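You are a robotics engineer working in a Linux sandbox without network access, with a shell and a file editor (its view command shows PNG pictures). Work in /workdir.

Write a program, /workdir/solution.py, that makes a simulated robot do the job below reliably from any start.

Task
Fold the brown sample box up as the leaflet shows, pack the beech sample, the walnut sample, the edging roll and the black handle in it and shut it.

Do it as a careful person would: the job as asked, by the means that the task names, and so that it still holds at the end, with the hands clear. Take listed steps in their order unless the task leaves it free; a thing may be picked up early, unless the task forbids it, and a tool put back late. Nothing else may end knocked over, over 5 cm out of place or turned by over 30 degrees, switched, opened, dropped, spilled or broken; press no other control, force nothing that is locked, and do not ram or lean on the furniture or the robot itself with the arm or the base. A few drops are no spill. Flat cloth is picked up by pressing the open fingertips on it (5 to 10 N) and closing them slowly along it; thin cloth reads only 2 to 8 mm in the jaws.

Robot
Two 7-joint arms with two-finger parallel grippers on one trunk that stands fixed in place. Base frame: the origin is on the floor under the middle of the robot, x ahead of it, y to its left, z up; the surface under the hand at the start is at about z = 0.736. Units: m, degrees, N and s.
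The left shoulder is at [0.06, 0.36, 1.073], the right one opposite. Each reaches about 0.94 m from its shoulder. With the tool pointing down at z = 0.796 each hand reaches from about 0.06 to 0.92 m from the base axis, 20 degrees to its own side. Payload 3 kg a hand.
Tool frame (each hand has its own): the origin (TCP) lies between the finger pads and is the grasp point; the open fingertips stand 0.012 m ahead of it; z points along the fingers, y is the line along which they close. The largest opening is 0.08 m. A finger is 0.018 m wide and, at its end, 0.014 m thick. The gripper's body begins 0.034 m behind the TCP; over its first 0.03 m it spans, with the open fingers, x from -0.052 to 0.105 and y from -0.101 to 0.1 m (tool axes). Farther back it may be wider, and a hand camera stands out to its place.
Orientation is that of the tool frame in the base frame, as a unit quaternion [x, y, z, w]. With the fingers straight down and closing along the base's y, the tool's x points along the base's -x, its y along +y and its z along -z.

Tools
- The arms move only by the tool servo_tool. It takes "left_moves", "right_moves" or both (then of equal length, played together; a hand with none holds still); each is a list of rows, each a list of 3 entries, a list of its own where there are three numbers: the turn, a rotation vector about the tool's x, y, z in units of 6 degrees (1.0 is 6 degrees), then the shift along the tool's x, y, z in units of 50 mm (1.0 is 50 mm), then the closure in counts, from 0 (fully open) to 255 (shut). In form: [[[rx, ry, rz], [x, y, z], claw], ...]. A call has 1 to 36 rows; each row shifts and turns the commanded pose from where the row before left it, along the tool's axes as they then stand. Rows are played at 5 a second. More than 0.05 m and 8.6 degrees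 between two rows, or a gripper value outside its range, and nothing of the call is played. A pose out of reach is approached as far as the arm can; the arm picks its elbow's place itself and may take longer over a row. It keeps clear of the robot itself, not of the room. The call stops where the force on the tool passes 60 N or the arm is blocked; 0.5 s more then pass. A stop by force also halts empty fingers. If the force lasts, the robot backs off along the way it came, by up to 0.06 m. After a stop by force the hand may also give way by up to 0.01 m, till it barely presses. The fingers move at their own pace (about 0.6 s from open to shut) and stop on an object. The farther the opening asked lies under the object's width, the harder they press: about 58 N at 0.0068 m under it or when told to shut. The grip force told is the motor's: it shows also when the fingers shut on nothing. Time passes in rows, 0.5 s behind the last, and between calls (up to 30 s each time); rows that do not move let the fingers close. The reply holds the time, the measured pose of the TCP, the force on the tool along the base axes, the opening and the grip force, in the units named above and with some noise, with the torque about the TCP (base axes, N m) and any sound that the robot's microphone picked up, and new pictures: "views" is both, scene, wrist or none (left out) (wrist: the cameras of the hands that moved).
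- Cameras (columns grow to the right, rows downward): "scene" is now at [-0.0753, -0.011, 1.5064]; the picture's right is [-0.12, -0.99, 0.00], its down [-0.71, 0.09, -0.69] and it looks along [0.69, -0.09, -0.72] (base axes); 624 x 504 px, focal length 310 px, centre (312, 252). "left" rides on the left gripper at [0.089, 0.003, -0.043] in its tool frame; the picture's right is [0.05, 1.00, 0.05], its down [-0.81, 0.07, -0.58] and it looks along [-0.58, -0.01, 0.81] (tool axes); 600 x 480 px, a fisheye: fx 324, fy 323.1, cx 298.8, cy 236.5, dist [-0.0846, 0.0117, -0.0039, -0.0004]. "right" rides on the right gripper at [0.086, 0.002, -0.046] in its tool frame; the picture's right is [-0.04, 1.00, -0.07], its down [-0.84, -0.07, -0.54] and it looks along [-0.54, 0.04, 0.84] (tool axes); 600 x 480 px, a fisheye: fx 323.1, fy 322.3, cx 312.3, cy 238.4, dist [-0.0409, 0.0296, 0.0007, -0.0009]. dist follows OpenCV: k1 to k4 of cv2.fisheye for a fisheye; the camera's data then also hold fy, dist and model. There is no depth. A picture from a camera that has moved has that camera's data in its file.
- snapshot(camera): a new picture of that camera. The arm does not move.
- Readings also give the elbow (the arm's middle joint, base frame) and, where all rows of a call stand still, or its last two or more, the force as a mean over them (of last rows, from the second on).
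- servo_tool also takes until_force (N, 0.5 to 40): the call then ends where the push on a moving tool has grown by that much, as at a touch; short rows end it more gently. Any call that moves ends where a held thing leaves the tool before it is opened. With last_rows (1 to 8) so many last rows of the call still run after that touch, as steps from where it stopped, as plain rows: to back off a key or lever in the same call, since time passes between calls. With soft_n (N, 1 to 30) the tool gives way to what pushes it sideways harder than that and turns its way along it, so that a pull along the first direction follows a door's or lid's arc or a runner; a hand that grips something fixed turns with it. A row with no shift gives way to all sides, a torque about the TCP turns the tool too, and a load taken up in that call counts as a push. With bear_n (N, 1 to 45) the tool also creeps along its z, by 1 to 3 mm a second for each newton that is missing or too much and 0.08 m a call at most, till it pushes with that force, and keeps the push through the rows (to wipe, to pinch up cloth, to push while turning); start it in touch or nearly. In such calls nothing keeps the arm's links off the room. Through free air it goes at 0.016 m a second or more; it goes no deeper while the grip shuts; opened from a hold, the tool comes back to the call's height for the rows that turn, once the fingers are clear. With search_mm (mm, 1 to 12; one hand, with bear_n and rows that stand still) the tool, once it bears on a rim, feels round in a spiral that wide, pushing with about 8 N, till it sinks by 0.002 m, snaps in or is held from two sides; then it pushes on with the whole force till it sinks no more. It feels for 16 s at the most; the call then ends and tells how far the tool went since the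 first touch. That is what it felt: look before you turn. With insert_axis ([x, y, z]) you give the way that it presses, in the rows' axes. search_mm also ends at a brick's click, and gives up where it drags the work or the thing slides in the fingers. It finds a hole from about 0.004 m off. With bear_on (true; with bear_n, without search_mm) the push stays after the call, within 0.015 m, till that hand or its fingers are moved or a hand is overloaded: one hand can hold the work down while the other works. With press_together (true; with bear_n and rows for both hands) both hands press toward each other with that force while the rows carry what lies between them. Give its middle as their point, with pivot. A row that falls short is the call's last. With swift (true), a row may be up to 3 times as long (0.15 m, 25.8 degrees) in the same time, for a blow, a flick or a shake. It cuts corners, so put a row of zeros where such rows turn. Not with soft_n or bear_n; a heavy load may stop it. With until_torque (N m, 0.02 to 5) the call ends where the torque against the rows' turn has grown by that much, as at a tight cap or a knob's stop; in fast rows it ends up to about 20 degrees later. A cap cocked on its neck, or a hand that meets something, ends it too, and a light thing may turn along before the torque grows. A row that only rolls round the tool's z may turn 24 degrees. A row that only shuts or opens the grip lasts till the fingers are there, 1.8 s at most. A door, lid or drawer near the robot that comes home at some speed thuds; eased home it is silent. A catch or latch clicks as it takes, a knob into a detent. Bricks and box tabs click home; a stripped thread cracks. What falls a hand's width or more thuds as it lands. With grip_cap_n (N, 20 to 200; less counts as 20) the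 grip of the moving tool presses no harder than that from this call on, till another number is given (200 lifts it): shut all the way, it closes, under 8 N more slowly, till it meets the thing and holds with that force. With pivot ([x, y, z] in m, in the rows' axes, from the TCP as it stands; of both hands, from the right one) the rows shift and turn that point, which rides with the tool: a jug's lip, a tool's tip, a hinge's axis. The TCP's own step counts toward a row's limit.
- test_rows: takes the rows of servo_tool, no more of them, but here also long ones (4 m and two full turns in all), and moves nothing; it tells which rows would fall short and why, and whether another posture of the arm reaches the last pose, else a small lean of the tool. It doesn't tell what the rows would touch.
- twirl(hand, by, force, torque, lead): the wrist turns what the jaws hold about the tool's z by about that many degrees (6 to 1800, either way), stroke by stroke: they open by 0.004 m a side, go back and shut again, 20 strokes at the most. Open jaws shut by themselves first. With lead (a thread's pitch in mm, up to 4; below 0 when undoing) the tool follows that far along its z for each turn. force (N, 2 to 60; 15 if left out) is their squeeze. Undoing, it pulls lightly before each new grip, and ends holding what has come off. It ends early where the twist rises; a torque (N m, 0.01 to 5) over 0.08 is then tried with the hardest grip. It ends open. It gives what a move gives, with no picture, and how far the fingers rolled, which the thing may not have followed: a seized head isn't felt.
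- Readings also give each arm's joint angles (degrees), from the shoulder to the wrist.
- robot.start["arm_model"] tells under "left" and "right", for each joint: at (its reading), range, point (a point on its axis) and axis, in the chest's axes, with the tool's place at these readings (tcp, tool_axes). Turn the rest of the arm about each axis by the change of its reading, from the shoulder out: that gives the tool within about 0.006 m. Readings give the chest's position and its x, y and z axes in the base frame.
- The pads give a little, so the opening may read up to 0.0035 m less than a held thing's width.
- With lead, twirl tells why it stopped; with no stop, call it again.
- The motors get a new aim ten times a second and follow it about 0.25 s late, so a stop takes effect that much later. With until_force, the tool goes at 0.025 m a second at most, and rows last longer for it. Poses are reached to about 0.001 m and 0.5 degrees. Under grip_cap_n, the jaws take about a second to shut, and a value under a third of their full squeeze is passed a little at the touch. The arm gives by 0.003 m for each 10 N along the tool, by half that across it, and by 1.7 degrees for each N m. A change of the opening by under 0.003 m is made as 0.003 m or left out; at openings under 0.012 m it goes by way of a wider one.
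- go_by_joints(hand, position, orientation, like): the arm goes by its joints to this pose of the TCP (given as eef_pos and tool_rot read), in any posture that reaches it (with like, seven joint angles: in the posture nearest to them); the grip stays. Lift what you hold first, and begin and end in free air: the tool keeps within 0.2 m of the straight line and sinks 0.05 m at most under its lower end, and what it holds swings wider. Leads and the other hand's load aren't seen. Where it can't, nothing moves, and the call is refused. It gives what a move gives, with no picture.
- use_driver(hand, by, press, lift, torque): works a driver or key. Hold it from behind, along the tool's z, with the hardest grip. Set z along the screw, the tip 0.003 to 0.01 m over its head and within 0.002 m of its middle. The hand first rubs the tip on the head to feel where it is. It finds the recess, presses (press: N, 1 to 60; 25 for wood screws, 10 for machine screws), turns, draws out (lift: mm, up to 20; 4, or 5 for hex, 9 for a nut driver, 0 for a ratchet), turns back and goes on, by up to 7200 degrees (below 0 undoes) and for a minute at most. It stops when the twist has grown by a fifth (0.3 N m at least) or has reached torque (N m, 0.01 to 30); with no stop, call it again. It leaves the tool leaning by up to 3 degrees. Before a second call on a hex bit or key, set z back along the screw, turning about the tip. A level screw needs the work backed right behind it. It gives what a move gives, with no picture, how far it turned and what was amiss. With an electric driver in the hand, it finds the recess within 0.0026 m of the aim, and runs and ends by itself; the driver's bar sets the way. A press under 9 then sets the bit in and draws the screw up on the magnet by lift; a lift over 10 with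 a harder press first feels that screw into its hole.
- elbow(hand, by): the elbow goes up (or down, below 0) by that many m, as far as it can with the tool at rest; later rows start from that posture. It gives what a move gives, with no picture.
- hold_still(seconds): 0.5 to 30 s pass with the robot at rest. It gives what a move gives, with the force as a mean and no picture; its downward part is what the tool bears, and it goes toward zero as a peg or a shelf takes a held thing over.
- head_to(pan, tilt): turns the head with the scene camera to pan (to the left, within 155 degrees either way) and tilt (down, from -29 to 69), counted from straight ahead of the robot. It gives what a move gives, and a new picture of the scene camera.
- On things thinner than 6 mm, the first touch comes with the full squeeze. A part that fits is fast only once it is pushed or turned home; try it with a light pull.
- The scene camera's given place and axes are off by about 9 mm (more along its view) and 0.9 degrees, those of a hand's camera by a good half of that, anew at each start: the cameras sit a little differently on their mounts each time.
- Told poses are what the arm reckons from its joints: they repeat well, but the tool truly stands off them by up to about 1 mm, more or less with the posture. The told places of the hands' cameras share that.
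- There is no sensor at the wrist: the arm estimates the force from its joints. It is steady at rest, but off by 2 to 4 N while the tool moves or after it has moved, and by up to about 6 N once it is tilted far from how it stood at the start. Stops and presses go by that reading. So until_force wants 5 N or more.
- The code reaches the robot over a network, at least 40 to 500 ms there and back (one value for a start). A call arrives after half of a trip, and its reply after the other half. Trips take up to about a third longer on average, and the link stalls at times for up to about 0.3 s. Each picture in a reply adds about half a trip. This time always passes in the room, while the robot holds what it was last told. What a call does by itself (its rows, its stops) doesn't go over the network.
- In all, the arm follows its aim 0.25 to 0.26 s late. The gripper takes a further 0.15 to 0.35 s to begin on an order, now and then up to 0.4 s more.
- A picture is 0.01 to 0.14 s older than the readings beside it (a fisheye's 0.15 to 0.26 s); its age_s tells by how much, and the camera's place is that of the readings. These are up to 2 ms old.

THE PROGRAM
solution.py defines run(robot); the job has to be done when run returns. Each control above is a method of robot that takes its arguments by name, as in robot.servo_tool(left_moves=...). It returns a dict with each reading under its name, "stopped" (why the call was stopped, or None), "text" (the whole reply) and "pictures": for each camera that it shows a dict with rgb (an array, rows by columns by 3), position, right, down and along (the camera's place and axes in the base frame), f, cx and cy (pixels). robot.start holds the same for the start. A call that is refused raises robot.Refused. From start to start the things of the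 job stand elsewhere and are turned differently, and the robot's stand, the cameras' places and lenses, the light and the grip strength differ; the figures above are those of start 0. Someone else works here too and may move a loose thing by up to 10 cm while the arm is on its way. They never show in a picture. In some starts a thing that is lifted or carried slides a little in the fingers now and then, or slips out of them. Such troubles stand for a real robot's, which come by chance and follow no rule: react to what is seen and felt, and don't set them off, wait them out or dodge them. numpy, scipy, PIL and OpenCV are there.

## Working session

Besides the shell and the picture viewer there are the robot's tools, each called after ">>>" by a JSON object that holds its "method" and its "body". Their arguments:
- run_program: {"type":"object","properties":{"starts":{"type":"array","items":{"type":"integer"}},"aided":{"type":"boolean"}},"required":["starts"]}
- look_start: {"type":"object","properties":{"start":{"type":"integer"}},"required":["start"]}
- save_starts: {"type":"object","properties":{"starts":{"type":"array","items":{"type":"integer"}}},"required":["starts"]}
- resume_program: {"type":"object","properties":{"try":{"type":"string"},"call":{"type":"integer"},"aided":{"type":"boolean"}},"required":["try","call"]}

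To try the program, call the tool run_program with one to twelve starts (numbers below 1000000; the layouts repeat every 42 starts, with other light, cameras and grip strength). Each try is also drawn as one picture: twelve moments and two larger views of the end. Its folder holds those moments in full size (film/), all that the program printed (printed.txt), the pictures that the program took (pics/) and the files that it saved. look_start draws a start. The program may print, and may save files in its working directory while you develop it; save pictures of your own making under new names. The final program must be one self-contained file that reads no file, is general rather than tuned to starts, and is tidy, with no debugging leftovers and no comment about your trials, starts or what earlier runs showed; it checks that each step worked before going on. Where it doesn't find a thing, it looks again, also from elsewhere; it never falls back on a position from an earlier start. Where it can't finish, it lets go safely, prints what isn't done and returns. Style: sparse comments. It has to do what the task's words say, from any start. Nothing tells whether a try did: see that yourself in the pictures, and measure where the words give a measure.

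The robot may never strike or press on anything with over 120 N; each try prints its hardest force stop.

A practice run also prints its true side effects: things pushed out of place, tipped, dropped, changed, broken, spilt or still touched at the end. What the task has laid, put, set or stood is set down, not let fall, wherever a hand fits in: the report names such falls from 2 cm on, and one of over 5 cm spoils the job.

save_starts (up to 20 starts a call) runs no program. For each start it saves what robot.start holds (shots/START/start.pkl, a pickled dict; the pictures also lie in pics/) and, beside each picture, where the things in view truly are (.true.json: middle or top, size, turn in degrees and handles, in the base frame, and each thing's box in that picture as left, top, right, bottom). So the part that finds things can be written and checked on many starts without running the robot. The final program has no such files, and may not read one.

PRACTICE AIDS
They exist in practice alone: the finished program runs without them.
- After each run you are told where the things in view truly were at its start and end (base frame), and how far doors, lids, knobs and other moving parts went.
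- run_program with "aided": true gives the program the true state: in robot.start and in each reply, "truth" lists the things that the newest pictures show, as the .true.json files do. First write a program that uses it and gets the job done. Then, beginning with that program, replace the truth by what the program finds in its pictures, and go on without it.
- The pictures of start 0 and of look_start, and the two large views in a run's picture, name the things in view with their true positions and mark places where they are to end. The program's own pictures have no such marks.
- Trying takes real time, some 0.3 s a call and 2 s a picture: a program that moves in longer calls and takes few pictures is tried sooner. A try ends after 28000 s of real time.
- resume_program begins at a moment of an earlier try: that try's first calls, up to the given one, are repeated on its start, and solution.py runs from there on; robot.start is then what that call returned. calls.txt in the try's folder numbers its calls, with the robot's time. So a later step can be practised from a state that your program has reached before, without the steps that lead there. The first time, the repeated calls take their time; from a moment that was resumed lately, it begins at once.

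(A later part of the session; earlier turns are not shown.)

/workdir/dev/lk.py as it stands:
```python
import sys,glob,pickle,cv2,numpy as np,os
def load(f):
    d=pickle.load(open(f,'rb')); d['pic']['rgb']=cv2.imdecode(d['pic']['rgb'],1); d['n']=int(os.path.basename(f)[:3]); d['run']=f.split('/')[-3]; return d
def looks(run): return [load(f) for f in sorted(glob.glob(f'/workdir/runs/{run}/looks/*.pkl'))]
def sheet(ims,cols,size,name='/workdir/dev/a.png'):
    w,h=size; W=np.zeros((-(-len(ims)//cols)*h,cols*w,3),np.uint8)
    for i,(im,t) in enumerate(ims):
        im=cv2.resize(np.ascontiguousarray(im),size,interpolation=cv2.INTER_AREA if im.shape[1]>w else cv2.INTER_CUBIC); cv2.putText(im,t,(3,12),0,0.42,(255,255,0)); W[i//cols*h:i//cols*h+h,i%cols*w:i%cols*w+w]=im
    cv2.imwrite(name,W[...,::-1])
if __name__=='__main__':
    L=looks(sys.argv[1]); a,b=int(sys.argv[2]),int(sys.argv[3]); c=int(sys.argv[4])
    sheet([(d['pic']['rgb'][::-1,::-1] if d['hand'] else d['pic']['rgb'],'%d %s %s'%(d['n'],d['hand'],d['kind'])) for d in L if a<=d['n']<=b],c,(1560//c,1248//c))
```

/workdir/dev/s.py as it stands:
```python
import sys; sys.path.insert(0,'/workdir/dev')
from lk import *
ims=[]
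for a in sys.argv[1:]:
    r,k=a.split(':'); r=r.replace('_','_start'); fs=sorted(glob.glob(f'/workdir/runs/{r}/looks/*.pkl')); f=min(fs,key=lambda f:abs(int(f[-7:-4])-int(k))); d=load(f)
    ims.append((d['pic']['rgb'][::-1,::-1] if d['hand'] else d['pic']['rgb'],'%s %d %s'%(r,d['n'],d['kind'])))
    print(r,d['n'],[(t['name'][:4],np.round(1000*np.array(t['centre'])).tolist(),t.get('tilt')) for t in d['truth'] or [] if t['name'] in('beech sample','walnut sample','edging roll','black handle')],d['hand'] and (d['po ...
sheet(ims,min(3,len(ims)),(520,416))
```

```bash
cd /workdir && cat src/e_place.py src/z_dev.py; cat dev/v22.py; cat dev/ed.py; cat dev/final
```

```text
class Workplace:
    """What is known of the box and the things round it, and the ways of finding it out."""

    def __init__(self, robot):
        self.rig = Rig(robot)
        self.left, self.right = self.rig.left, self.rig.right
        self.hands = {1: self.left, -1: self.right}
        self.box = pose((0, 0, 736))
        self.folds = dict.fromkeys(PANELS, 0.0)
        self.tipped = 0
        self.stand, self.items = None, {}

    @property
    def yaw(self):
        return wrap(heading(self.box), 60)

    def on_bench(self, x, y, yaw):
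        return pose((x, y, self.box[2, 3]), rz(yaw))

    def at(self, point, R, jaw=None, tip=TIP):
        return self.box @ pose(point, R, tip), jaw

    def shift(self, hand, by, **options):
        hand.shift(self.box[:3, :3] @ np.array(by, float), **options)

    def height(self, hand, tip=TIP):
        return apply(hand.pose, tip)[2] - self.box[2, 3]

    def rise(self, hand, height=130, **options):
        if self.height(hand) < height - 2:
            hand.shift(UP * (height + self.box[2, 3] - apply(hand.aim, TIP)[2]), **options)

    def rest(self, *hands):
        for hand in hands:
            self.rise(hand)
        self.rig.move({hand: hand.route(pose((440, 560 * hand.side, self.box[2, 3] + 260), down(180)), 80)
                       for hand in hands})

    def require(self, holds, problem):
        if not holds:
            raise Failed(problem)

    def touch(self, hand, spot, R, jaw=60, level=CARD):
        """Sets the fingertips on the card at a known level, which also tells the bench's height."""
        tip = (9 if R[2, 0] < -0.05 else 0, 0, 12)
        heights = (55, 9) if self.height(hand) > level + 20 else (9,)
        hand.move(*[self.at((*spot, level + height), R, jaw, tip) for height in heights])
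        hand.move(self.at((*spot, level - 3), R, jaw, tip), step=1.5)
        for _ in range(3):
            if hand.give[2] > 1.8:
                break
            hand.shift(-3 * UP, step=1.5)
        self.require(hand.give[2] > 1.8, 'the fingers did not meet the card')
        if level == CARD:
            self.box = pose(UP * (self.height(hand, tip) - CARD)) @ self.box

    def view(self, hand=None):
        camera, hidden = hand.name if hand else 'scene', []
        self.rig.wait(0.5)
        picture = self.rig.call('snapshot', camera=camera)['pictures'][camera]
        for other in (self.left, self.right):
            blocks = finger_blocks(other.gap) + ([] if other is hand else BODY + BRACKET)
            hidden += [apply(other.pose, shell(*np.add(block, (-4, 4)), spacing=30)) for block in blocks]
        return View(picture, hand.mount if hand else np.eye(4), hidden)

    def hover(self, hand, point, azimuth, height=190):
        """A view from as nearly above the point as the arm comes with ease."""
        shoulder = apply(self.rig.chest, 1000 * hand.model['point'][0])[:2]
        way = np.minimum(point[:2], 700) - shoulder
        x, y = shoulder + way * min(1, 720 / np.linalg.norm(way))
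        hand.travel(pose((x, y, self.box[2, 3] + height), down(azimuth), TIP), 80)
        return self.view(hand)

    def marks(self, view, names=PANELS, folds=None):
        return box_marks(folds or self.folds, apply(inverse(self.box), view.eye), names)

    def measure_fold(self, view, name, angles=range(0, 125, 2)):
        def support(angle):
            marks = self.marks(view, [name] if name[0] == 'side' else carried_by(name), {**self.folds, name: angle})
            seen = agreement(view, moved(self.box, marks))
            return seen.sum() / (len(seen) + 4) - 1e-4 * abs(angle - self.folds[name])

        angle = max(angles, key=support)
        self.require(support(angle) > 0.17, 'a fold cannot be made out')
        self.folds[name] = angle
        return angle

    def look(self, hand, *changed):
        """Finds the box by the panels that have not changed, then the fold angles of those that have."""
        view = self.view(hand)
        loose = [('side', s) for s in (1, -1) if self.folds['side', s] > 45 > self.folds['front']]
        moving = [name for parent in (*changed, *loose) for name in carried_by(parent)]
        marks = self.marks(view, [name for name in PANELS if name not in moving])
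        box, score = locate(view, marks, self.box, 18, 6, (-3, 0, 3), 4.0, trust=0.01)
        if score < 0.55:
            far, far_score = locate(view, marks, self.box, 120, 10, np.arange(-30, 31, 5), 5.0)
            if far_score > score + 0.15:
                box, score = far, far_score
        self.require(score > 0.35, 'the box is not where it should be')
        self.box = box
        for name in changed:
            self.measure_fold(view, name, range(-40 if name[0] == 'ear' else 0, 125, 2))
        return view

    def stands_upright(self, hand, back):
        """Finds the box, be it on its base or tipped back onto its lid, and tells which it is."""
        view, fits = self.view(hand), {}
        for tilt in (0, back - 6, back - 3, back, back + 3):
            T = pose((0, END_Y, 0), rx(-tilt), (0, END_Y, 0))
            marks = box_marks({**self.folds, 'back': tilt or back}, apply(inverse(self.box @ T), view.eye))
            fits[tilt] = locate(view, moved(T, marks), self.box, 36, 6, (-4, 0, 4), 4.0)
        tilt = max(fits, key=lambda tilt: fits[tilt][1])
        self.box = fits[tilt][0]
        return tilt == 0

    def find_box(self):
        """Finds the box roughly with the head's camera."""
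        for pan, tilt in ((3, 48), (20, 52), (-14, 44)):
            self.rig.call('head_to', pan=pan, tilt=tilt)
            view = self.view()
            marks = box_marks(self.folds, 1000 * UP)
            box, score = locate(view, marks[marks[:, 6] == 0], self.on_bench(600, 120, 0), 300, 15,
                                np.arange(0, 360, 6), 3.0)
            if score > 0.4:
                self.box = box
                return view
        raise Failed('the box was not found')

    def find_stand(self, scene, views):
        rough, _ = locate(scene, STAND_MARKS, self.on_bench(850, 150, 0), 300, 12, np.arange(-16, 17, 4), 2.0)
        view = max(views, key=lambda view: len(agreement(view, moved(rough, STAND_MARKS))))
        foot, score = locate(view, STAND_MARKS, rough, 48, 6, (-3, 0, 3), 3.0)
        self.require(score > 0.5, "the leaflet's stand was not found")
        self.stand = Block(foot @ pose(R=ry(27), at=(-100, 0, 0)), (200, 420, 297))

    def search(self, views, names, least):
        """Finds items in the views, the clearest first. Returns the names of those that it did not find."""
        plan, missing = Plan(views, self.box[2, 3]), list(names)
        spots = shell((450, 800), (-300, 150), (0, 1))
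        beside_box = np.any(np.abs(apply(inverse(self.box), spots)[:, :2] - (0, 70)) > (140, 260), axis=1)
        colours = self.right.card_colour, plan.colour_at(spots[beside_box])

        def vacant(place):
            known = [item for name, item in self.items.items() if name not in missing]
            return clearance([place + 8 * UP], [self.stand] + known) > 4

        while missing:
            fits = {name: search_item(views, plan, name, *colours, vacant) for name in missing}
            name = max(fits, key=lambda name: fits[name][1])
            if fits[name][1] < least:
                break
            self.items[name] = fits[name][0]
            missing.remove(name)
        return missing

    def find_items(self, names, views=()):
        right, views = self.right, list(views)
        self.rest(self.left)
        self.rise(right)
        over_box = [(apply(self.box, (0, y, 0)), azimuth) for y, azimuth in ((10, 280), (-120, 200), (-60, 330))]
        further = [((660, -380), 215), ((640, -200), 270), ((420, -180), 300)]
        for spots, least in (([] if views else SURVEY_SPOTS, 0.45), (over_box, 0.42), (further, 0.33)):
            views += [self.hover(right, spot, azimuth, 200) for spot, azimuth in spots]
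            names = self.search(views, names, least)
            if not names:
                return
        raise Failed(f'the {names[0]} was not found')

    def sees_item(self, hand, name):
        """Whether an item lies about where it should. The nearer its fit, the fainter it may be."""
        expected = self.items[name]
        item, score = fit_item(self.view(hand), name, expected.frame, hand.card_colour, 15, 30)
        seen = score > min(0.42, 0.22 + 0.018 * np.linalg.norm(item.place - expected.place))
        if seen:
            self.items[name] = item
        return seen

    def find_item(self, hand, name):
        if not self.sees_item(hand, name):
            self.find_items([name])

    def survey(self):
        left, right = self.left, self.right
        self.rest(left, right)
        scene = self.find_box()
        views = {left: [self.hover(left, apply(self.box, (0, y, 0)), azimuth)
                        for y, azimuth in ((160, 185), (-40, 185), (20, 35))]}
        self.box = max((locate(view, FLAT_MARKS, self.box @ flip, 45, 7.5, (-4, 0, 4), 4.0)
                        for view, flip in product(views[left], (pose(), pose((0, 140, 0), rz(180))))),
                       key=lambda found: found[1])[0]
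        R = down(120 - self.yaw)
        left.travel(*self.at((0, 30, 45), R, 60))
        self.require(not left.lower(*self.at((0, 30, -35), R)), 'the fingers did not meet the card')
        self.box = pose(UP * (self.height(left) - CARD)) @ self.box
        self.touch(left, (0, 30), R)
        self.rest(left)
        spots = [(apply(self.box, (0, 120, 0)), 325), (apply(self.box, (0, -40, 0)), 215)] + SURVEY_SPOTS
        views[right] = [self.hover(right, spot, azimuth, 200) for spot, azimuth in spots]
        self.box, score = calibrate(views, self.box)
        self.require(score > 0.6, 'the cameras do not agree on the blank')
        for hand, own in views.items():
            hand.mount = own[0].mount
            hand.card_colour = Plan(own, self.box[2, 3]).colour_at(apply(self.box, shell((-70, 70), (-70, 70), (0, 1))))
        self.find_stand(scene, views[left] + views[right])
        self.find_items(ITEMS, views[right])


# ---------------------------------------------------------------- development only
import os, pickle, time, glob, traceback, sys
from scipy.spatial import cKDTree
sys.path.insert(0,'/workdir'); sys.path.insert(0,'/workdir/dev')
from lib import true_pose
np.set_printoptions(precision=1,suppress=True,linewidth=200)
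LOG=['log.txt']
def log(*a):
    with open(LOG[0],'a') as f: print(*a,file=f)
TN={'right side':('side',1),'left side':('side',-1),'right front ear':('ear',1,-1),'left front ear':('ear',-1,-1),'right back ear':('ear',1,1),'left back ear':('ear',-1,1),'front wall':'front','wall top':'top','inner wall':'inner','back wall':'back','lid':'lid','right lid wing':('wing',1),'left lid wing':('wing',-1),'lid flap':'flap'}
def short(k): return k if isinstance(k,str) else k[0]+''.join('+' if v>0 else '-' for v in k[1:])
def true_item(t,z):
    s=1000*np.array(t['size']); s=(s[1],s[2],s[0]) if 'handle' in t['name'] else (s[1],s[0],s[2])
    return Block(pose((*(1000*np.array(t['centre'][:2])),z),rz(t['yaw']+90)),s)
def stand_block(x,y,yaw,z): return Block(pose((x,y,z),rz(yaw)@ry(27),(-100,0,0)),(200,420,297))
def true_stand(t,z):
    yaw=t['yaw']+90; c,s=cs(yaw); return stand_block(1000*t['centre'][0]-96*c,1000*t['centre'][1]-96*s,yaw,z)
def arm_balls(h,q):
    T,P,A=h.forward(q); f=A[4]*np.sign(A[4]@(P[4]-P[3])); z=T[:3,2]
    side=A[5]*np.sign(A[5]@np.cross(P[6]-P[5],z))*-h.side
    seg=lambda a,b,r:np.c_[np.linspace(a,b,6),np.full(6,r)]
    G=apply(T,gripper_points(h.jaw))[::3]
    return np.r_[seg(P[3]-A[3]*60,P[3]+A[3]*60,60),seg(P[4]-f*310,P[4]-f*210,60),seg(P[4]-f*200+side*60,P[4]+side*85,35),seg(P[5]-side*10,P[5]+side*70,50),seg(P[6]-z*150,P[6]-z*20,47)]
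NARROW=np.concatenate([shell(*b) for b in BODY[:3]+BRACKET])
def gpts(j): return np.concatenate([NARROW]+[shell(*b) for b in finger_blocks(j)])
class DevRig(Rig):
    def __init__(s,robot):
        super().__init__(robot); s.n=0; s.T={}; s.seen={}; s.old={}; s.worst={}; s.note(robot.start); s.job=None; s.trace=[]
    def note(s,rep):
        for t in rep.get('truth') or []: s.T[t['name']]=t; s.seen[t['name']]=s.n
        if rep.get('truth'): s.trep=rep
    def true_folds(s): return {v:s.T['brown sample box '+k]['now'] for k,v in TN.items() if s.seen.get('brown sample box '+k)==s.n}
    def call(s,tool,**kw):
        s.n+=1; rep=super().call(tool,**kw); s.note(rep)
        for l in rep['text'].split('\n'):
            if 'out of reach' in l and 'short by' in l: log('  !',s.n,l[:10],l[58:170])
            if 'heard' in l and 'click, click' not in l: log('  !',s.n,l[:100])
        if rep.get('stopped') and s.n>20: log('  !',s.n,'STOP',rep['stopped'][11:70].replace('the force on the tool changed by as muc','touch'))
        if s.job:
            j=s.job; R=j.box[:3,:3].T; out='%d %s %s t%.0f'%(s.n,[f.name for f in traceback.extract_stack() if f.name not in('call','move','shift','grip','wait','<lambda>')][-1],tool[:5],s.reply['time_s'])
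            def ch(k,v,tol):
                if k in s.old and np.max(np.abs(np.array(v)-s.old[k]))<tol: return False
                s.old[k]=np.array(v); return True
            out+=''.join(' %s=%.0f'%(short(k),v) for k,v in s.true_folds().items() if ch(k,v,1.5))
            if s.seen.get('brown sample box')==s.n:
                t=s.T['brown sample box']; v=[*apply(inverse(j.box),1000*np.array(t['centre'])),wrap(t['yaw']-j.yaw),t['tilt']]
                if ch('box',v,1.5): out+=' box %.0f %.0f %.0f y%.0f t%.0f'%tuple(v)
            for h in (s.left,s.right):
                if ch(h.name+'e',R@h.give,1.2): out+=' %s:e %.1f %.1f %.1f'%(h.name[0],*(R@h.give))
                if ch(h.name+'F',R@h.force,4): out+=' %s:F %.0f %.0f %.0f'%(h.name[0],*(R@h.force))
                if ch(h.name+'g',h.gap,0.4) and abs(h.gap-h.jaw)>1.8: out+=' %s:g%.1f'%(h.name[0],h.gap)
            with open(LOG[0].replace('log','trace'),'a') as f: print(out,file=f)
            a,b=arm_balls(s.left,s.left.joints),arm_balls(s.right,s.right.joints)
            s.low('arms',(np.linalg.norm(a[:,None,:3]-b[None,:,:3],axis=2)-a[:,3:]-b[:,3]).min())
            for h in (s.left,s.right): s.low('elbow',(h.forward(h.joints)[1][3][2]-j.box[2,3])/5); s.low('q5',-abs(h.joints[4]))
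        return rep
    def low(s,k,v):
        if v<s.worst.get(k,(1e9,))[0]: s.worst[k]=(round(float(v)),s.n)
    def move(s,paths,**kw):
        if s.job:
            cur={h:(h.aim,h.jaw) for h in (s.left,s.right)}
            for i in range(max(map(len,paths.values()))):
                new=dict(cur)
                for h,p in paths.items(): w=p[min(i,len(p)-1)]; new[h]=(w[0],cur[h][1] if w[1] is None else w[1])
                n=1+int(max(np.linalg.norm(new[h][0][:3,3]-cur[h][0][:3,3])+2*np.linalg.norm(turn_vector((inverse(new[h][0])@cur[h][0])[:3,:3])) for h in cur)/40)
                for t in np.linspace(0,1,n+1)[1:]:
                    G=[apply(blend(cur[h][0],new[h][0],t),gpts(new[h][1])[::2]) for h in cur]
                    if np.linalg.norm(G[0].mean(0)-G[1].mean(0))<300: s.low('grips',cKDTree(G[0]).query(G[1],distance_upper_bound=40)[0].min().clip(0,99))
                    for g in G:
                        s.low('body',g[:len(NARROW)//2,2].min()-s.job.box[2,3])
                        if s.job.stand: s.low('stand',s.job.stand.distance(g))
                        if s.job.items and 'pack' not in s.job.stage and 'room' not in s.job.stage and 'shut' not in s.job.stage: s.low('items',clearance(g,s.job.items.values()))
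                cur=new
        return super().move(paths,**kw)
RealRig=Rig; Rig=DevRig
class DevJob(Job):
    stage=''; res=[]; panels=()
    def view(s,hand=None):
        v=super().view(hand); rig=s.rig; kind=[f.name for f in traceback.extract_stack() if f.name not in('view','<listcomp>','<lambda>')][-1]
        pic=dict(v.lens,rgb=cv2.imencode('.png',v.lens['rgb'])[1]); os.makedirs('looks',exist_ok=True); s.truth=rig.trep['truth'] if rig.seen and max(rig.seen.values())==rig.n else None
        pickle.dump(dict(kind=kind,stage=s.stage,hand=hand and hand.name,pic=pic,panels=s.panels,card=hand and hand.card_colour,mount=v.mount,poses={h.name:(h.pose,h.gap) for h in (s.left,s.right)},box=s.box,folds=dict(s.folds),items={k:(b.frame,b.size) for k,b in s.items.items()},truth=s.truth,T=rig.T),open('looks/%03d.pkl'%rig.n,'wb'))
        return v
    def box_err(s):
        x=s.truth and true_pose(dict(truth=s.truth))
        if x is None: return np.zeros(3)
        d=inverse(s.on_bench(1000*x[0],1000*x[1],x[2]))@s.box; return np.array([*d[:2,3],heading(d)])
    def look(s,hand,*panels):
        old=s.box; s.panels=panels; r=super().look(hand,*panels); e=s.box_err(); d=inverse(old)@s.box; f=s.rig.true_folds()
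        if np.hypot(*d[:2,3])>8 or abs(heading(d))>3: log('  ',s.rig.n,'box moved',d[:2,3],round(heading(d),1))
        if np.hypot(*e[:2])>3.5 or abs(e[2])>1.3: log('  !',s.rig.n,'look err',e)
        if HELP and s.truth:
            s.folds.update({k:f[k] for k in panels if k in f})
            if np.hypot(*e[:2])>4: s.box=s.box@inverse(pose((*e[:2],0),rz(e[2])))
        return r
    def measure_fold(s,v,k,*a):
        r=super().measure_fold(v,k,*a); f=s.rig.true_folds()
        if abs(r-f.get(k,r))>5 or k=='lid' or r<35: s.res+=['%s=%.0f'%(short(k),r)+('/%.0f'%f[k] if k in f else '')]
        return r
    def survey(s):
        super().survey(); t=s.rig.T.get('brown sample box')
        s.res=(['z %.1f'%(s.box[2,3]-1000*t['foot_top_z'][0]),s.box_err()] if t else [])
    def item_err(s,name,tag):
        if name not in s.rig.T: return
        t=true_item(s.rig.T[name],s.box[2,3]); e=inverse(t.frame)@s.items[name].frame; a=0 if 'sample' not in name else wrap(heading(e),0,180)
        if np.hypot(*e[:2,3])>(6 if tag=='see' else 12) or abs(a)>8: log('  !',s.rig.n,tag,name,'err',e[:2,3],round(a))
    def sees_item(s,hand,name):
        s.panels=name; r=super().sees_item(hand,name)
        if not r: log('  !',s.rig.n,name,'not seen')
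        s.item_err(name,'see'); return r
    def search(s,views,names,least):
        m=super().search(views,names,least)
        if m: log('  !',s.rig.n,'missing',m)
        for n in names:
            if n not in m: s.item_err(n,'search')
        return m
    def lever(s,hand,name,spot,width,squeeze):
        if squeeze>4: log('  !',s.rig.n,'second lever',name)
        super().lever(hand,name,spot,width,squeeze)
    def lock_front(s):
        n=s.rig.n; r=super().lock_front(); f=s.rig.true_folds(); s.res+=['lock %d top=%s ff%s'%(s.rig.n-n,f.get('top'),s.rig.reply['right_finger_force'])]; return r
    def release(s,hand,T):
        n=s.rig.n; super().release(hand,T)
        if s.rig.n-n>4: log('  !',n,'clung',s.rig.n-n)
    def stands_upright(s,hand,back):
        r=super().stands_upright(hand,back); e=s.box_err()
        if not r or np.hypot(*e[:2])>5: log('  !',s.rig.n,'upright',r,e)
        return r
    def is_shut(s,hand):
        r=super().is_shut(hand); f=s.rig.true_folds(); s.res+=['shut %s %.0f'%(r,f.get('lid',0)+f.get('back',0))]; return r
    def stand_back(s):
        log('  FAILED',s.rig.n,sys.exc_info()[1])
        for c in ('scene','left','right'): s.rig.call('snapshot',camera=c)
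        if not RETRY: raise RuntimeError('stop')
        super().stand_back()
HELP=False; VERB=False; RETRY=True
def run(robot,cls=None,until=None):
    job=(cls or DEVJOB)(robot); rig=job.rig; rig.job=job; first=0; t0=time.time(); st=robot.start
    key=lambda r:np.r_[r['left_eef_pos'],r['right_eef_pos'],r['time_s']/1000]
    if st['time_s']>1:
        d,f=min(((pickle.load(open(f,'rb')),f) for f in glob.glob('/workdir/runs/*/ck_*.pkl')),key=lambda x:np.linalg.norm(x[0]['key']-key(st)))
        log('resumed',f); first=d['step']; rig.n=d['n']; rig.T=d['T']; rig.clicks=d['clicks']
        job.__dict__.update(d['job']); job.items={k:Block(*v) for k,v in d['items'].items()}; job.stand=Block(*d['stand'])
        for h in (job.left,job.right): h.aim,h.jaw,h.mount,h.card_colour=d[h.name]
    for i,(name,step) in enumerate(job.steps()):
        if i<first: continue
        if i>(until or UNTIL): break
        job.stage=name; job.res=[]; rig.worst={}; err=None
        try: err=job.attempt(step)
        except RuntimeError as e: err=e
        except Failed as e: err=e
        except Exception: err=traceback.format_exc()
        lim=dict(arms=25,grips=8,body=10,stand=8,items=6,elbow=50,q5=-130)
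        log(i,name[-14:],'c%d t%.0f'%(rig.n+1,rig.reply['time_s']),*job.res,*['%s%s'%(k,v) for k,v in rig.worst.items() if v[0]<lim[k]])
        if err:
            log('FAILED',err)
            for c in ('scene','left','right'): rig.call('snapshot',camera=c)
            break
        rig.wait(0.5)
        if LOG[0]=='log.txt': pickle.dump(dict(key=key(rig.reply),step=i+1,n=rig.n,T=rig.T,clicks=rig.clicks,job={k:v for k,v in job.__dict__.items() if k not in('rig','left','right','hands','items','stand','bench_views')},items={k:(v.frame,v.size) for k,v in job.items.items()},stand=(job.stand.frame,job.stand.size),**{h.name:(h.aim,h.jaw,h.mount,h.card_colour) for h in (job.left,job.right)}),open('ck_%d.pkl'%i,'wb'))
    log('real %.0f'%(time.time()-t0))
DEVJOB=DevJob; UNTIL=99
import sys; sys.path.insert(0,'/workdir/dev')
from v15 import *
def go(f):
    d=load(f)
    if not d['hand'] or d['card'] is None or 'edging roll' not in d['T']: return
    t=d['T']['edging roll']; fr=pose((*(1000*np.array(t['centre'][:2])),d['box'][2,3])); v=mkview(d)
    if not in_sight(v,fr[:3,3]): return
    a,sa=fit_item(v,'edging roll',fr,d['card'],15,30); b,sb,c,g=fit_standing_roll(v,fr@pose((8,-5,0)),d['card'])
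    return f[14:26]+f[-8:-4],t['tilt'],round(sa,2),round(sb,2),(b.place-fr[:3,3])[:2].round(),round(heading(b.frame)),c,g
for f in sorted(glob.glob('/workdir/runs/104_start342/looks/6[2-9]?.pkl')):
    r=go(f)
    if r: print(*r)
from multiprocessing import Pool
fs=[f for f in sorted(glob.glob('/workdir/runs/10[14]_*/looks/*.pkl')) if '342' not in f][::3]
R=[r for r in Pool(4).map(go,fs) if r]
S=np.array([r[2:4] for r in R]); print(len(R),np.percentile(S,[1,10,50,90,99,100],axis=0).T)
for r in R:
    if r[3]>r[2] and r[3]>0.45: print(*r)
def sub(f,a,b,n=1):
    f='/workdir/src/'+f+'.py' if '/' not in f else f
    s=open(f).read(); assert s.count(a)>=1,(f,a); open(f,'w').write(s.replace(a,b) if n==0 else s.replace(a,b,n))
def between(f,a,b,new):
    f='/workdir/src/'+f+'.py' if '/' not in f else f
    s=open(f).read(); i=s.index(a); j=s.index(b,i+1) if b else len(s); open(f,'w').write(s[:i]+new+s[j:])
#!/bin/bash
cd /workdir; cat src/[a-y]_*.py > solution.py; python3 -c "import ast;ast.parse(open('solution.py').read())"; awk 'length>120{print FILENAME":"FNR": long"}' src/[a-y]_*.py; wc -l solution.py
```

```bash
cd /workdir && cat src/c_vision.py; ls
```

```text
COLOUR_NOISE = np.array([0.1, 0.035, 0.045])
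OVEREXPOSED = np.log([200, 230])


class View:
    """One picture, as lightness, redness and yellowness, with its camera. `mount` corrects the camera's place."""

    tone = (1, 0, 0)

    def __init__(self, picture, mount=np.eye(4), hidden=()):
        self.lens = picture
        axes = np.column_stack([picture[key] for key in ('right', 'down', 'along')])
        self.told = pose(1000 * np.array(picture['position']), Rotation.from_matrix(axes).as_matrix())
        self.mount = mount
        rgb = picture['rgb'].astype(np.float32)
        self.colour = np.log(rgb + 12) @ np.float32([(0.45, 0.5, 0.05), (1, -1, 0), (0, 1, -1)]).T
        self.clear = cv2.erode((cv2.blur(rgb.max(2), (3, 3)) > 5).astype(np.uint8), np.ones((9, 9)), borderValue=0)
        for points in hidden:
            ahead = points[apply(inverse(self.frame), points)[:, 2] > 5]
            if len(ahead) > 2:
                cv2.fillConvexPoly(self.clear, cv2.convexHull(self.project(ahead).astype(np.int32)), 0)

    @property
    def frame(self):
        return self.told @ self.mount

    @property
    def eye(self):
        return self.frame[:3, 3]

    @cached_property
    def contours(self):
        return Contours(self)

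    def toned(self, contrast):
        """The same view, with what differs from its ground by `contrast` looking light."""
        view, weights = copy(self), contrast / COLOUR_NOISE
        view.tone = 0.08 * weights / COLOUR_NOISE / (np.linalg.norm(weights) + 1e-6)
        return view

    def colour_at(self, points):
        return np.median(sample(self.colour, self.project(points)), axis=0)

    def project(self, points):
        lens, local = self.lens, apply(inverse(self.frame), points)
        if lens.get('model') == 'fisheye':
            radius = np.hypot(local[..., 0], local[..., 1]) + 1e-9
            angle = np.minimum(np.arctan2(radius, local[..., 2]), 1.4)
            scale = angle * np.polyval([*lens['dist'][::-1], 1], angle * angle) / radius
        else:
            scale = 1 / np.maximum(local[..., 2], 1)
        return local[..., :2] * scale[..., None] * (lens['f'], lens.get('fy', lens['f'])) + (lens['cx'], lens['cy'])

    def edges(self, points, tangents):
        """Pixels of edge points, and unit vectors toward the face that lies on the tangents' left."""
        pixels = self.project(points)
        along = self.project(points + tangents) - pixels
        return pixels, along[..., ::-1] * (1, -1) / (np.linalg.norm(along, axis=-1, keepdims=True) + 1e-9)

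    @lru_cache(maxsize=6)
    def edge_map(self, blur):
        grey = self.colour @ np.float32(self.tone)
        dy, dx = np.gradient(smooth(grey, 0.9))
        xx, xy, yy = (smooth(moment, 1.8) for moment in (dx * dx, dx * dy, dy * dy))
        dots = np.sqrt(np.maximum(xx + yy - np.hypot(xx - yy, 2 * xy), 0) / 2)
        dots = (smooth(dots, blur) - smooth(dots, 6 + 2 * blur)) * np.hypot(blur, 3)
        dy, dx = np.gradient(smooth(grey, blur) * np.hypot(blur, 1))
        return np.dstack([dx, dy, dots, self.clear]).astype(np.float32)

    def response(self, pixels, inward, fluted, blur):
        """How well the picture shows a light face's edge there, or the dotted cut of corrugated card."""
        found = sample(self.edge_map(blur), pixels)
        step = found[..., 0] * inward[..., 0] + found[..., 1] * inward[..., 1]
        across = np.abs(found[..., 0] * inward[..., 1] - found[..., 1] * inward[..., 0])
        return np.maximum(np.where(fluted, found[..., 2], step - across / 2), 0) * found[..., 3] / 0.07


class Contours(View):
    """A view that responds to any sharp edge, whatever lies on its two sides."""

    def __init__(self, view):
        vars(self).update(vars(view))
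        dy, dx = np.gradient(smooth(self.colour, 1.2), axis=(0, 1))
        grain = np.median(np.hypot(dx, dy)[self.clear > 0][::9], axis=0) + 0.02 * COLOUR_NOISE
        doubled = (((dx + 1j * dy) / grain) ** 2).sum(2)
        strength = np.sqrt(np.abs(doubled))
        ridge = np.maximum(strength - smooth(strength, 2.5), 0) ** 2
        doubled *= self.clear * ridge / (ridge + 1.5) / (strength ** 2 + 1e-6)
        self.field = np.dstack([doubled.real, doubled.imag]).astype(np.float32)

    @lru_cache(maxsize=6)
    def edge_map(self, blur):
        return smooth(self.field, blur) * np.float32(np.hypot(blur, 2))

    def response(self, pixels, inward, fluted, blur):
        found, doubled = sample(self.edge_map(blur), pixels), (inward[..., 0] + 1j * inward[..., 1]) ** 2
        return np.maximum(found[..., 0] * doubled.real + found[..., 1] * doubled.imag - 0.1, 0)


class Plan(View):
    """Views merged into one picture of the bench from straight above."""

    def __init__(self, views, level):
        self.level = level
        grid = np.stack(np.meshgrid(np.arange(260, 1080, 2), np.arange(600, -640, -2), [level + 16]), -1)[:, :, 0]
        total, weights = 0, 1e-6
        for view in views:
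            pixels = view.project(grid)
            weight = sample(view.clear, pixels) * (300 / np.linalg.norm(grid - view.eye, axis=2)) ** 4
            total, weights = total + sample(view.colour, pixels) * weight[..., None], weights + weight
        self.colour = (total / weights[..., None]).astype(np.float32)
        self.clear = cv2.erode((weights > 0.03).astype(np.uint8), np.ones((9, 9)))

    def project(self, points):
        return (points[..., :2] - (260, 600)) / (2, -2)


def smooth(image, sigma):
    return cv2.GaussianBlur(image, (0, 0), sigma)


def sample(image, pixels):
    flat = np.clip(pixels, -9, 9999).astype(np.float32).reshape(-1, 2)
    grid = np.pad(flat, ((0, -len(flat) % 1024), (0, 0))).reshape(-1, 1024, 2)
    found = cv2.remap(image, grid, None, cv2.INTER_LINEAR)
    return found.reshape(-1, *image.shape[2:])[:len(flat)].reshape(*pixels.shape[:-1], *image.shape[2:])


def trace(line, height, spacing, fluted=False):
    """Edge marks along a polyline: rows of point, tangent and whether the edge is fluted."""
    marks = []
    for a, b in zip(np.array(line[:-1], float), np.array(line[1:], float)):
        length = np.linalg.norm(b - a)
        count = int(length / spacing + 0.3)
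        marks += [(*(a + (b - a) * (k + 0.5) / count), height, *(b - a) / length, 0, fluted) for k in range(count)]
    return np.array(marks, float).reshape(-1, 7)


def moved(T, marks):
    return np.c_[apply(T, marks[:, :3]), marks[:, 3:6] @ T[:3, :3].T, marks[:, 6]]


def ring(x0, x1, y0, y1):
    return [(x0, y0), (x1, y0), (x1, y1), (x0, y1), (x0, y0)]


def cut_edges(name):
    """A panel's free edges, anticlockwise."""
    outline = PANELS[name][3]
    if name in ('front', 'back'):
        return [outline[:2], outline[2:]]
    if name == 'inner':
        return [outline[::-1]]
    if name == 'flap':
        return [outline]
    if name == 'base':
        return [ring(29.5, 66, -76.1, -71.7)[::-1], ring(-66, -29.5, -76.1, -71.7)[::-1]]
    if name[0] == 'side':
        return [outline[1:3][::name[1]]]
    if name[0] == 'ear':
        return [outline[1:][::-name[1] * name[2]]]
    return [outline[::name[1]]] if name[0] == 'wing' else []


def box_marks(folds, eye, names=PANELS, spacing=6):
    """The edges that the box shows to a camera at `eye`, in the box's frame."""
    frames, marks = panel_frames(folds), [np.zeros((0, 7))]
    for name in names:
        T = frames[name]
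        inside_seen = apply(inverse(T), eye)[2] > CARD
        if T[2, 2] > (0.7 if isinstance(name, tuple) else 0.3) and inside_seen:
            marks += [moved(T, trace(line, CARD, spacing)) for line in cut_edges(name)]
        elif isinstance(name, tuple):
            cut = moved(T, trace(cut_edges(name)[0], CARD / 2, spacing, True))
            outward, sight = np.cross(cut[:, 3:6], T[:3, 2]), eye - cut[:, :3]
            facing = np.sum(outward * sight, 1) > 0.5 * np.linalg.norm(sight, axis=1)
            marks.append(cut[facing & (np.abs(cut[:, 3:6] @ T[:3, 1]) > 0.8)])
        elif name == 'top' and T[2, 2] < -0.7:
            marks.append(moved(T, trace(ring(-84, 84, -138.6, -129.3)[::-1], 0, spacing)))
        elif name == 'front' and apply(inverse(T), eye)[2] < -60:
            marks.append(moved(T, trace([(-88.3, -128), (-88.3, -80.5), (88.3, -80.5), (88.3, -128)], 0, spacing)))
        elif name == 'lid' and T[2, 2] < -0.95:
            marks.append(moved(T, trace(ring(-83.4, 83.4, LID_Y - 1.5, FLAP_Y + 1.5)[::-1], 0, spacing)))
    marks = np.concatenate(marks)
    for name, (_, _, _, outline) in PANELS.items():
        ends, start = apply(inverse(frames[name]), marks[:, :3]), apply(inverse(frames[name]), eye)
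        behind = (ends[:, 2] - CARD / 2) * np.sign(start[2]) < -1.2
        hits = start + (ends - start) * (CARD / 2 - start[2]) / (ends[:, 2:] - start[2] + 1e-9)
        within = (hits[:, :2] > np.min(outline, 0) - 3) & (hits[:, :2] < np.max(outline, 0) + 3)
        marks = marks[~(behind & within.all(1))]
    return marks


def agreement(view, marks, blur=1.5):
    """Per mark in sight, from 0 to 1: how well the picture shows it."""
    if not len(marks):
        return np.zeros(0)
    pixels, inward = view.edges(marks[:, :3], marks[:, 3:6])
    return np.tanh(view.response(pixels, inward, marks[:, 6] > 0, blur))[sample(view.clear, pixels) > 0]


def shifted(T, x, y, yaw):
    return pose(T[:3, 3] + (x, y, 0), rz(yaw) @ T[:3, :3])


def sweep(view, marks, T, reach, step, yaws, blur, count=1):
    """Tries the marks at a grid of places round T and gives the best few."""
    offsets = np.arange(-reach, reach + step / 2, step)
    grid = np.stack(np.meshgrid(offsets, offsets, [0], indexing='ij'), -1)
    scores = []
    for yaw, strip in product(yaws, np.array_split(grid, 1 + len(grid) // 30)):
        placed = moved(shifted(T, 0, 0, yaw), marks)
        pixels, inward = view.edges(strip + placed[:, :3], placed[:, 3:6])
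        scores.append(np.tanh(view.response(pixels, inward, placed[:, 6] > 0, blur)).mean(-1))
    scores = np.concatenate(scores).reshape(-1, len(grid), len(grid))
    peaks = np.argwhere(scores == maximum_filter(scores, 3))
    peaks = sorted(peaks, key=lambda peak: -scores[tuple(peak)])[:count]
    return [shifted(T, offsets[i], offsets[j], yaws[k]) for k, i, j in peaks]


def snap_to_edges(view, marks, reach):
    """Looks for each mark's edge within `reach` pixels; gives the function that measures the misfit."""
    pixels, inward = view.edges(marks[:, :3], marks[:, 3:6])
    offsets = np.arange(-reach, reach + 0.1, 0.25)
    probes = pixels[:, None] + offsets[:, None] * inward[:, None]
    along = (inward[:, ::-1] * (1, -1))[:, None]
    profiles = np.mean([view.response(probes + k * along, inward[:, None], marks[:, 6:] > 0, 1.0)
                        for k in (-3, 0, 3)], axis=0)
    best = profiles.argmax(1)
    weights = np.tanh(profiles.max(1)) ** 2 * (best > 0) * (best < len(offsets) - 1) * sample(view.clear, pixels)
    targets = probes[np.arange(len(best)), best]
    return lambda points: weights * np.sum((view.project(points) - targets) * inward, axis=1)


def fit(views, marks, T, reaches=(6, 3)):
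    for reach in reaches:
        misfits = [snap_to_edges(view, moved(T, marks), reach) for view in views]

        def residuals(change):
            points = apply(shifted(T, *change), marks[:, :3])
            return np.concatenate([misfit(points) for misfit in misfits] + [0.1 * change])

        T = shifted(T, *least_squares(residuals, np.zeros(3), loss='cauchy', f_scale=reach / 3).x)
    return T


def locate(view, marks, T, reach, step, yaws, blur, trust=0.0):
    """The best fit of the marks near T, and its score. With `trust`, a fit counts less the further it lies."""
    if len(marks) < 10:
        return T, 0.0
    results = []
    for guess in [T] + sweep(view, marks[::1 + len(marks) // 100], T, reach, step, yaws, blur, 4):
        swing = (yaws[1] - yaws[0]) * np.linspace(-0.7, 0.7, 5)
        guess = fit([view], marks, sweep(view, marks, guess, step, step / 3, swing, max(1.5, blur / 2))[0], (4, 2))
        results.append((guess, agreement(view, moved(guess, marks)), np.linalg.norm(guess[:3, 3] - T[:3, 3])))
    T, seen, _ = max(results, key=lambda result: result[1].sum() * (1 - trust * result[2]))
    return T, seen.sum() / max(len(seen), 25)


def calibrate(views, blank):
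    """Fits each hand camera's mount and the flat blank's place. `views` holds a list of views per hand."""
    useful = [view for view in sum(views.values(), []) if len(agreement(view, moved(blank, FLAT_MARKS))) > 70]
    roughs = [locate(view, FLAT_MARKS, blank, 25, 5, (-2, 0, 2), 4.0)[0] for view in useful]
    misfits = [snap_to_edges(view, moved(rough, FLAT_MARKS), 10) for view, rough in zip(useful, roughs)]

    def residuals(x):
        for own, mount in zip(views.values(), x[3:].reshape(-1, 6)):
            for view in own:
                view.mount = pose(mount[:3], turn(mount[3:] / 8))
        points = apply(shifted(blank, *x[:3]), FLAT_MARKS[:, :3])
        return np.concatenate([misfit(points) for misfit in misfits] + [0.1 * x[3:]])

    x = np.zeros(3 + 6 * len(views))
    for reach in (6, 3, 2):
        x = least_squares(residuals, x, loss='soft_l1', f_scale=reach / 4).x
        residuals(x)
        placed = moved(shifted(blank, *x[:3]), FLAT_MARKS)
        misfits = [snap_to_edges(view, placed, reach) for view in useful]
    return shifted(blank, *x[:3]), np.percentile([agreement(view, placed).mean() for view in useful], 15)


STAND_FACE = pose(R=ry(27) @ np.array([[0, 0, -1], [-1, 0, 0], [0, 1, 0]]))
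STAND_MARKS = moved(STAND_FACE, trace(ring(-210, 210, 0, 297), 0, 12))
FLAT_MARKS = box_marks(dict.fromkeys(PANELS, 0.0), 1000 * UP)
__pycache__
dev
lib.py
pics
runs
shots
solution.py
src
start0
steps.py
```

```bash
cd /workdir && cat runs/104_start342/log.txt | tail -30; cat runs/104_start323/log.txt | head -20; python3 dev/s.py 104_342:621 104_342:625; ls runs/104_start342/looks | tail -60 | tr '\n' ' '
```

```text
  ! 1315 missing ['edging roll']
  FAILED 1324 the edging roll could not be taken
  ! 1341 edging roll not seen
  ! 1341 see edging roll err [-8.7  1.7] 0
  ! 1356 missing ['edging roll']
  ! 1366 missing ['edging roll']
  ! 1379 edging roll not seen
  ! 1379 see edging roll err [-8.6  0.8] 0
  ! 1394 missing ['edging roll']
  ! 1404 missing ['edging roll']
  ! 1419 edging roll not seen
  ! 1419 see edging roll err [-8.6  0.8] 0
  ! 1433 missing ['edging roll']
  ! 1443 missing ['edging roll']
  ! 1456 edging roll not seen
  ! 1456 see edging roll err [-8.6  0.8] 0
  ! 1471 missing ['edging roll']
  ! 1481 missing ['edging roll']
  ! 1494 edging roll not seen
  ! 1494 see edging roll err [-8.6  0.8] 0
  ! 1509 missing ['edging roll']
  ! 1519 missing ['edging roll']
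  ! 1532 edging roll not seen
  ! 1532 see edging roll err [-8.6  0.8] 0
  ! 1547 missing ['edging roll']
  ! 1557 missing ['edging roll']
  FAILED 1566 the edging roll could not be taken
15 he edging roll c1574 t2709
FAILED the edging roll could not be taken
real 2237
0 ing the things c42 t66 z 0.5 [-0.6 -0.6 -0.1]
1 making room c89 t149
2 ding the sides c121 t210
3 ding the sides c164 t290
4 lding the ears c187 t332
5 lding the ears c210 t372
6 lding the ears c233 t414
7 lding the ears c255 t453
  ! 291 STOP row 1 (left hand): the held thing left the tool; the comman
  FAILED 291 a move was stopped: stopped in row 1 (left hand): the held thing left the tool; the commanded pose is now the measured one
   307 box moved [ 59.8 -36.6] 11.5
   345 box moved [-19.6  90.2] 2.1
  ! 345 look err [-19.7  90.    2. ]
  ! 354 STOP row 2 (right hand): the force on the tool passed its limit 
  FAILED 354 a move was stopped: stopped in row 2 (right hand): the force on the tool passed its limit at 75 N (the readings are from after the stop) (hand on the other arm); the commanded pose is now the measured one
   369 box moved [ 33.1 -85. ] 1.7
  FAILED 398 the tabs did not click home
  ! 413 look err [-3.6  0.1 -0.8]
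  ! 438 look err [-3.9 -1.3 -0.1]
  FAILED 443 the tabs did not click home
104_start342 621 [('beec', [533.0, 106.0, 748.0], 0), ('waln', [553.0, 39.0, 748.0], 0), ('edgi', [771.0, -106.0, 761.0], 90), ('blac', [481.0, -233.0, 743.0], 90)] (array([ 722., -103.,  856.]), 80)
104_start342 626 [('beec', [533.0, 106.0, 748.0], 0), ('waln', [553.0, 39.0, 748.0], 0), ('edgi', [771.0, -106.0, 761.0], 90), ('blac', [481.0, -233.0, 743.0], 90)] (array([700., -40., 949.]), 80)
791.pkl 794.pkl 797.pkl 800.pkl 803.pkl 806.pkl 810.pkl 815.pkl 819.pkl 822.pkl 825.pkl 829.pkl 832.pkl 835.pkl 838.pkl 841.pkl 844.pkl 854.pkl 856.pkl 861.pkl 866.pkl 869.pkl 872.pkl 875.pkl 879.pkl 882.pkl 885.pkl 888.pkl 891.pkl 894.pkl 898.pkl 904.pkl 907.pkl 910.pkl 913.pkl 917.pkl 920.pkl 923.pkl 926.pkl 929.pkl 932.pkl 936.pkl 942.pkl 945.pkl 948.pkl 951.pkl 955.pkl 958.pkl 961.pkl 964.pkl 967.pkl 970.pkl 974.pkl 980.pkl 983.pkl 986.pkl 989.pkl 993.pkl 996.pkl 999.pkl 
```

View /workdir/dev/a.png

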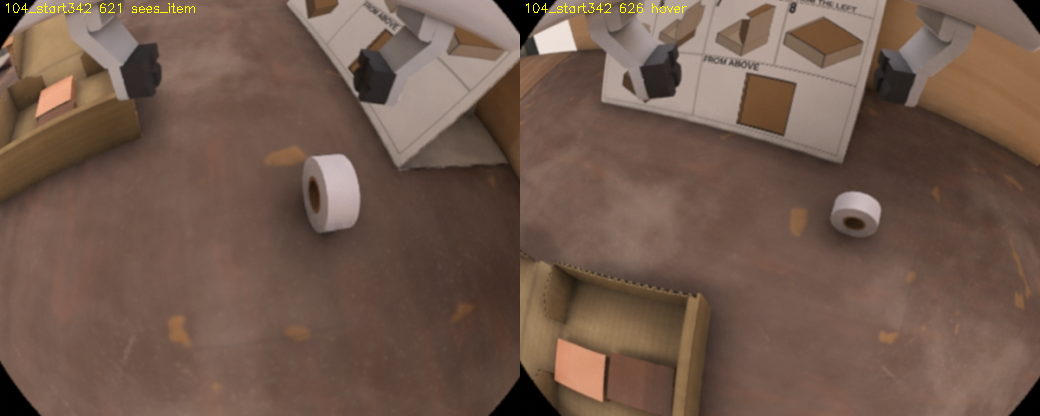

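```bash
cd /workdir && sed -n 10,30p runs/104_start342/log.txt; cat dev/v15.py | head -30
```

```text
9  the back wall c330 t664
  ! 349 STOP row 2 (right hand): the held thing left the tool; the comma
10  the lid wings c394 t800 wing-=6/2
  ! 413 STOP row 2 (left hand): the held thing left the tool; the comman
11  the lid wings c459 t936 back=34/34 wing+=0/0 back=34/34
12 g the lid flap c514 t1046 back=32/34
13 e beech sample c538 t1085
14  walnut sample c562 t1120
  ! 569 edging roll not seen
  ! 569 see edging roll err [-76.3 -28.1] 0
  ! 575 edging roll not seen
  ! 575 see edging roll err [-76.3 -28.1] 0
  ! 601 STOP row 5 (right hand): the held thing left the tool; the comma
  FAILED 601 a move was stopped: stopped in row 5 (right hand): the held thing left the tool; the commanded pose is now the measured one
  ! 621 edging roll not seen
  ! 621 see edging roll err [49.7  0.3] 0
  ! 635 missing ['edging roll']
  ! 645 missing ['edging roll']
  ! 659 edging roll not seen
  ! 659 see edging roll err [-8.7  1.7] 0
  ! 673 missing ['edging roll']
import sys,glob; sys.path[:0]=['/workdir','/workdir/dev']
exec(''.join(open(f).read() for f in sorted(glob.glob('/workdir/src/[a-y]_*.py'))))
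from lk import *
np.set_printoptions(precision=2,suppress=True,linewidth=220)
def mkview(d):
    hidden=[]
    for n,(P,g) in d['poses'].items():
        blocks=finger_blocks(g)+([] if n==d['hand'] else BODY+BRACKET)
        hidden+=[apply(P,shell(*np.add(b,(-4,4)),spacing=30)) for b in blocks]
    return View(d['pic'],d['mount'],hidden)
class W(Job):
    def __init__(s,d): s.box=d['box']; s.folds=dict(d['folds']); s.v=mkview(d)
    def view(s,h=None): return s.v
if __name__=='__main__':
  for r in sorted(glob.glob('/workdir/runs/0[5-9]*')):
    fs=sorted(glob.glob(r+'/looks/*.pkl'))
    if not fs: continue
    d=load(fs[-1])
    if 'shut' not in d['stage'] or d['folds']['lid']!=90 or 'mount' not in d: continue
    w=W(d)
    try: v=w.look(None)
    except Failed: print(r,'failed'); continue
    t=d['T']; tr=t.get('brown sample box lid',{}).get('now',0)+t.get('brown sample box back wall',{}).get('now',0)
    edge=trace([(-80,FLAP_Y+1.5),(80,FLAP_Y+1.5)],0,6)
    sides=np.r_[trace([(-83.4,220),(-83.4,FLAP_Y)],0,4),trace([(83.4,FLAP_Y),(83.4,220)],0,4)]
    A=range(66,94,2)
    s2=[agreement(v.contours,moved(w.box@panel_frames({**w.folds,'lid':a})['lid'],sides)).mean() for a in A]
    rim=np.r_[trace([(-SIDE_X,-70),(-SIDE_X,0)],WALL+1.5,4,True),trace([(SIDE_X,-70),(SIDE_X,0)],WALL+1.5,4,True)]
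    print(r[14:],'%.0f'%tr,np.array(s2))
```

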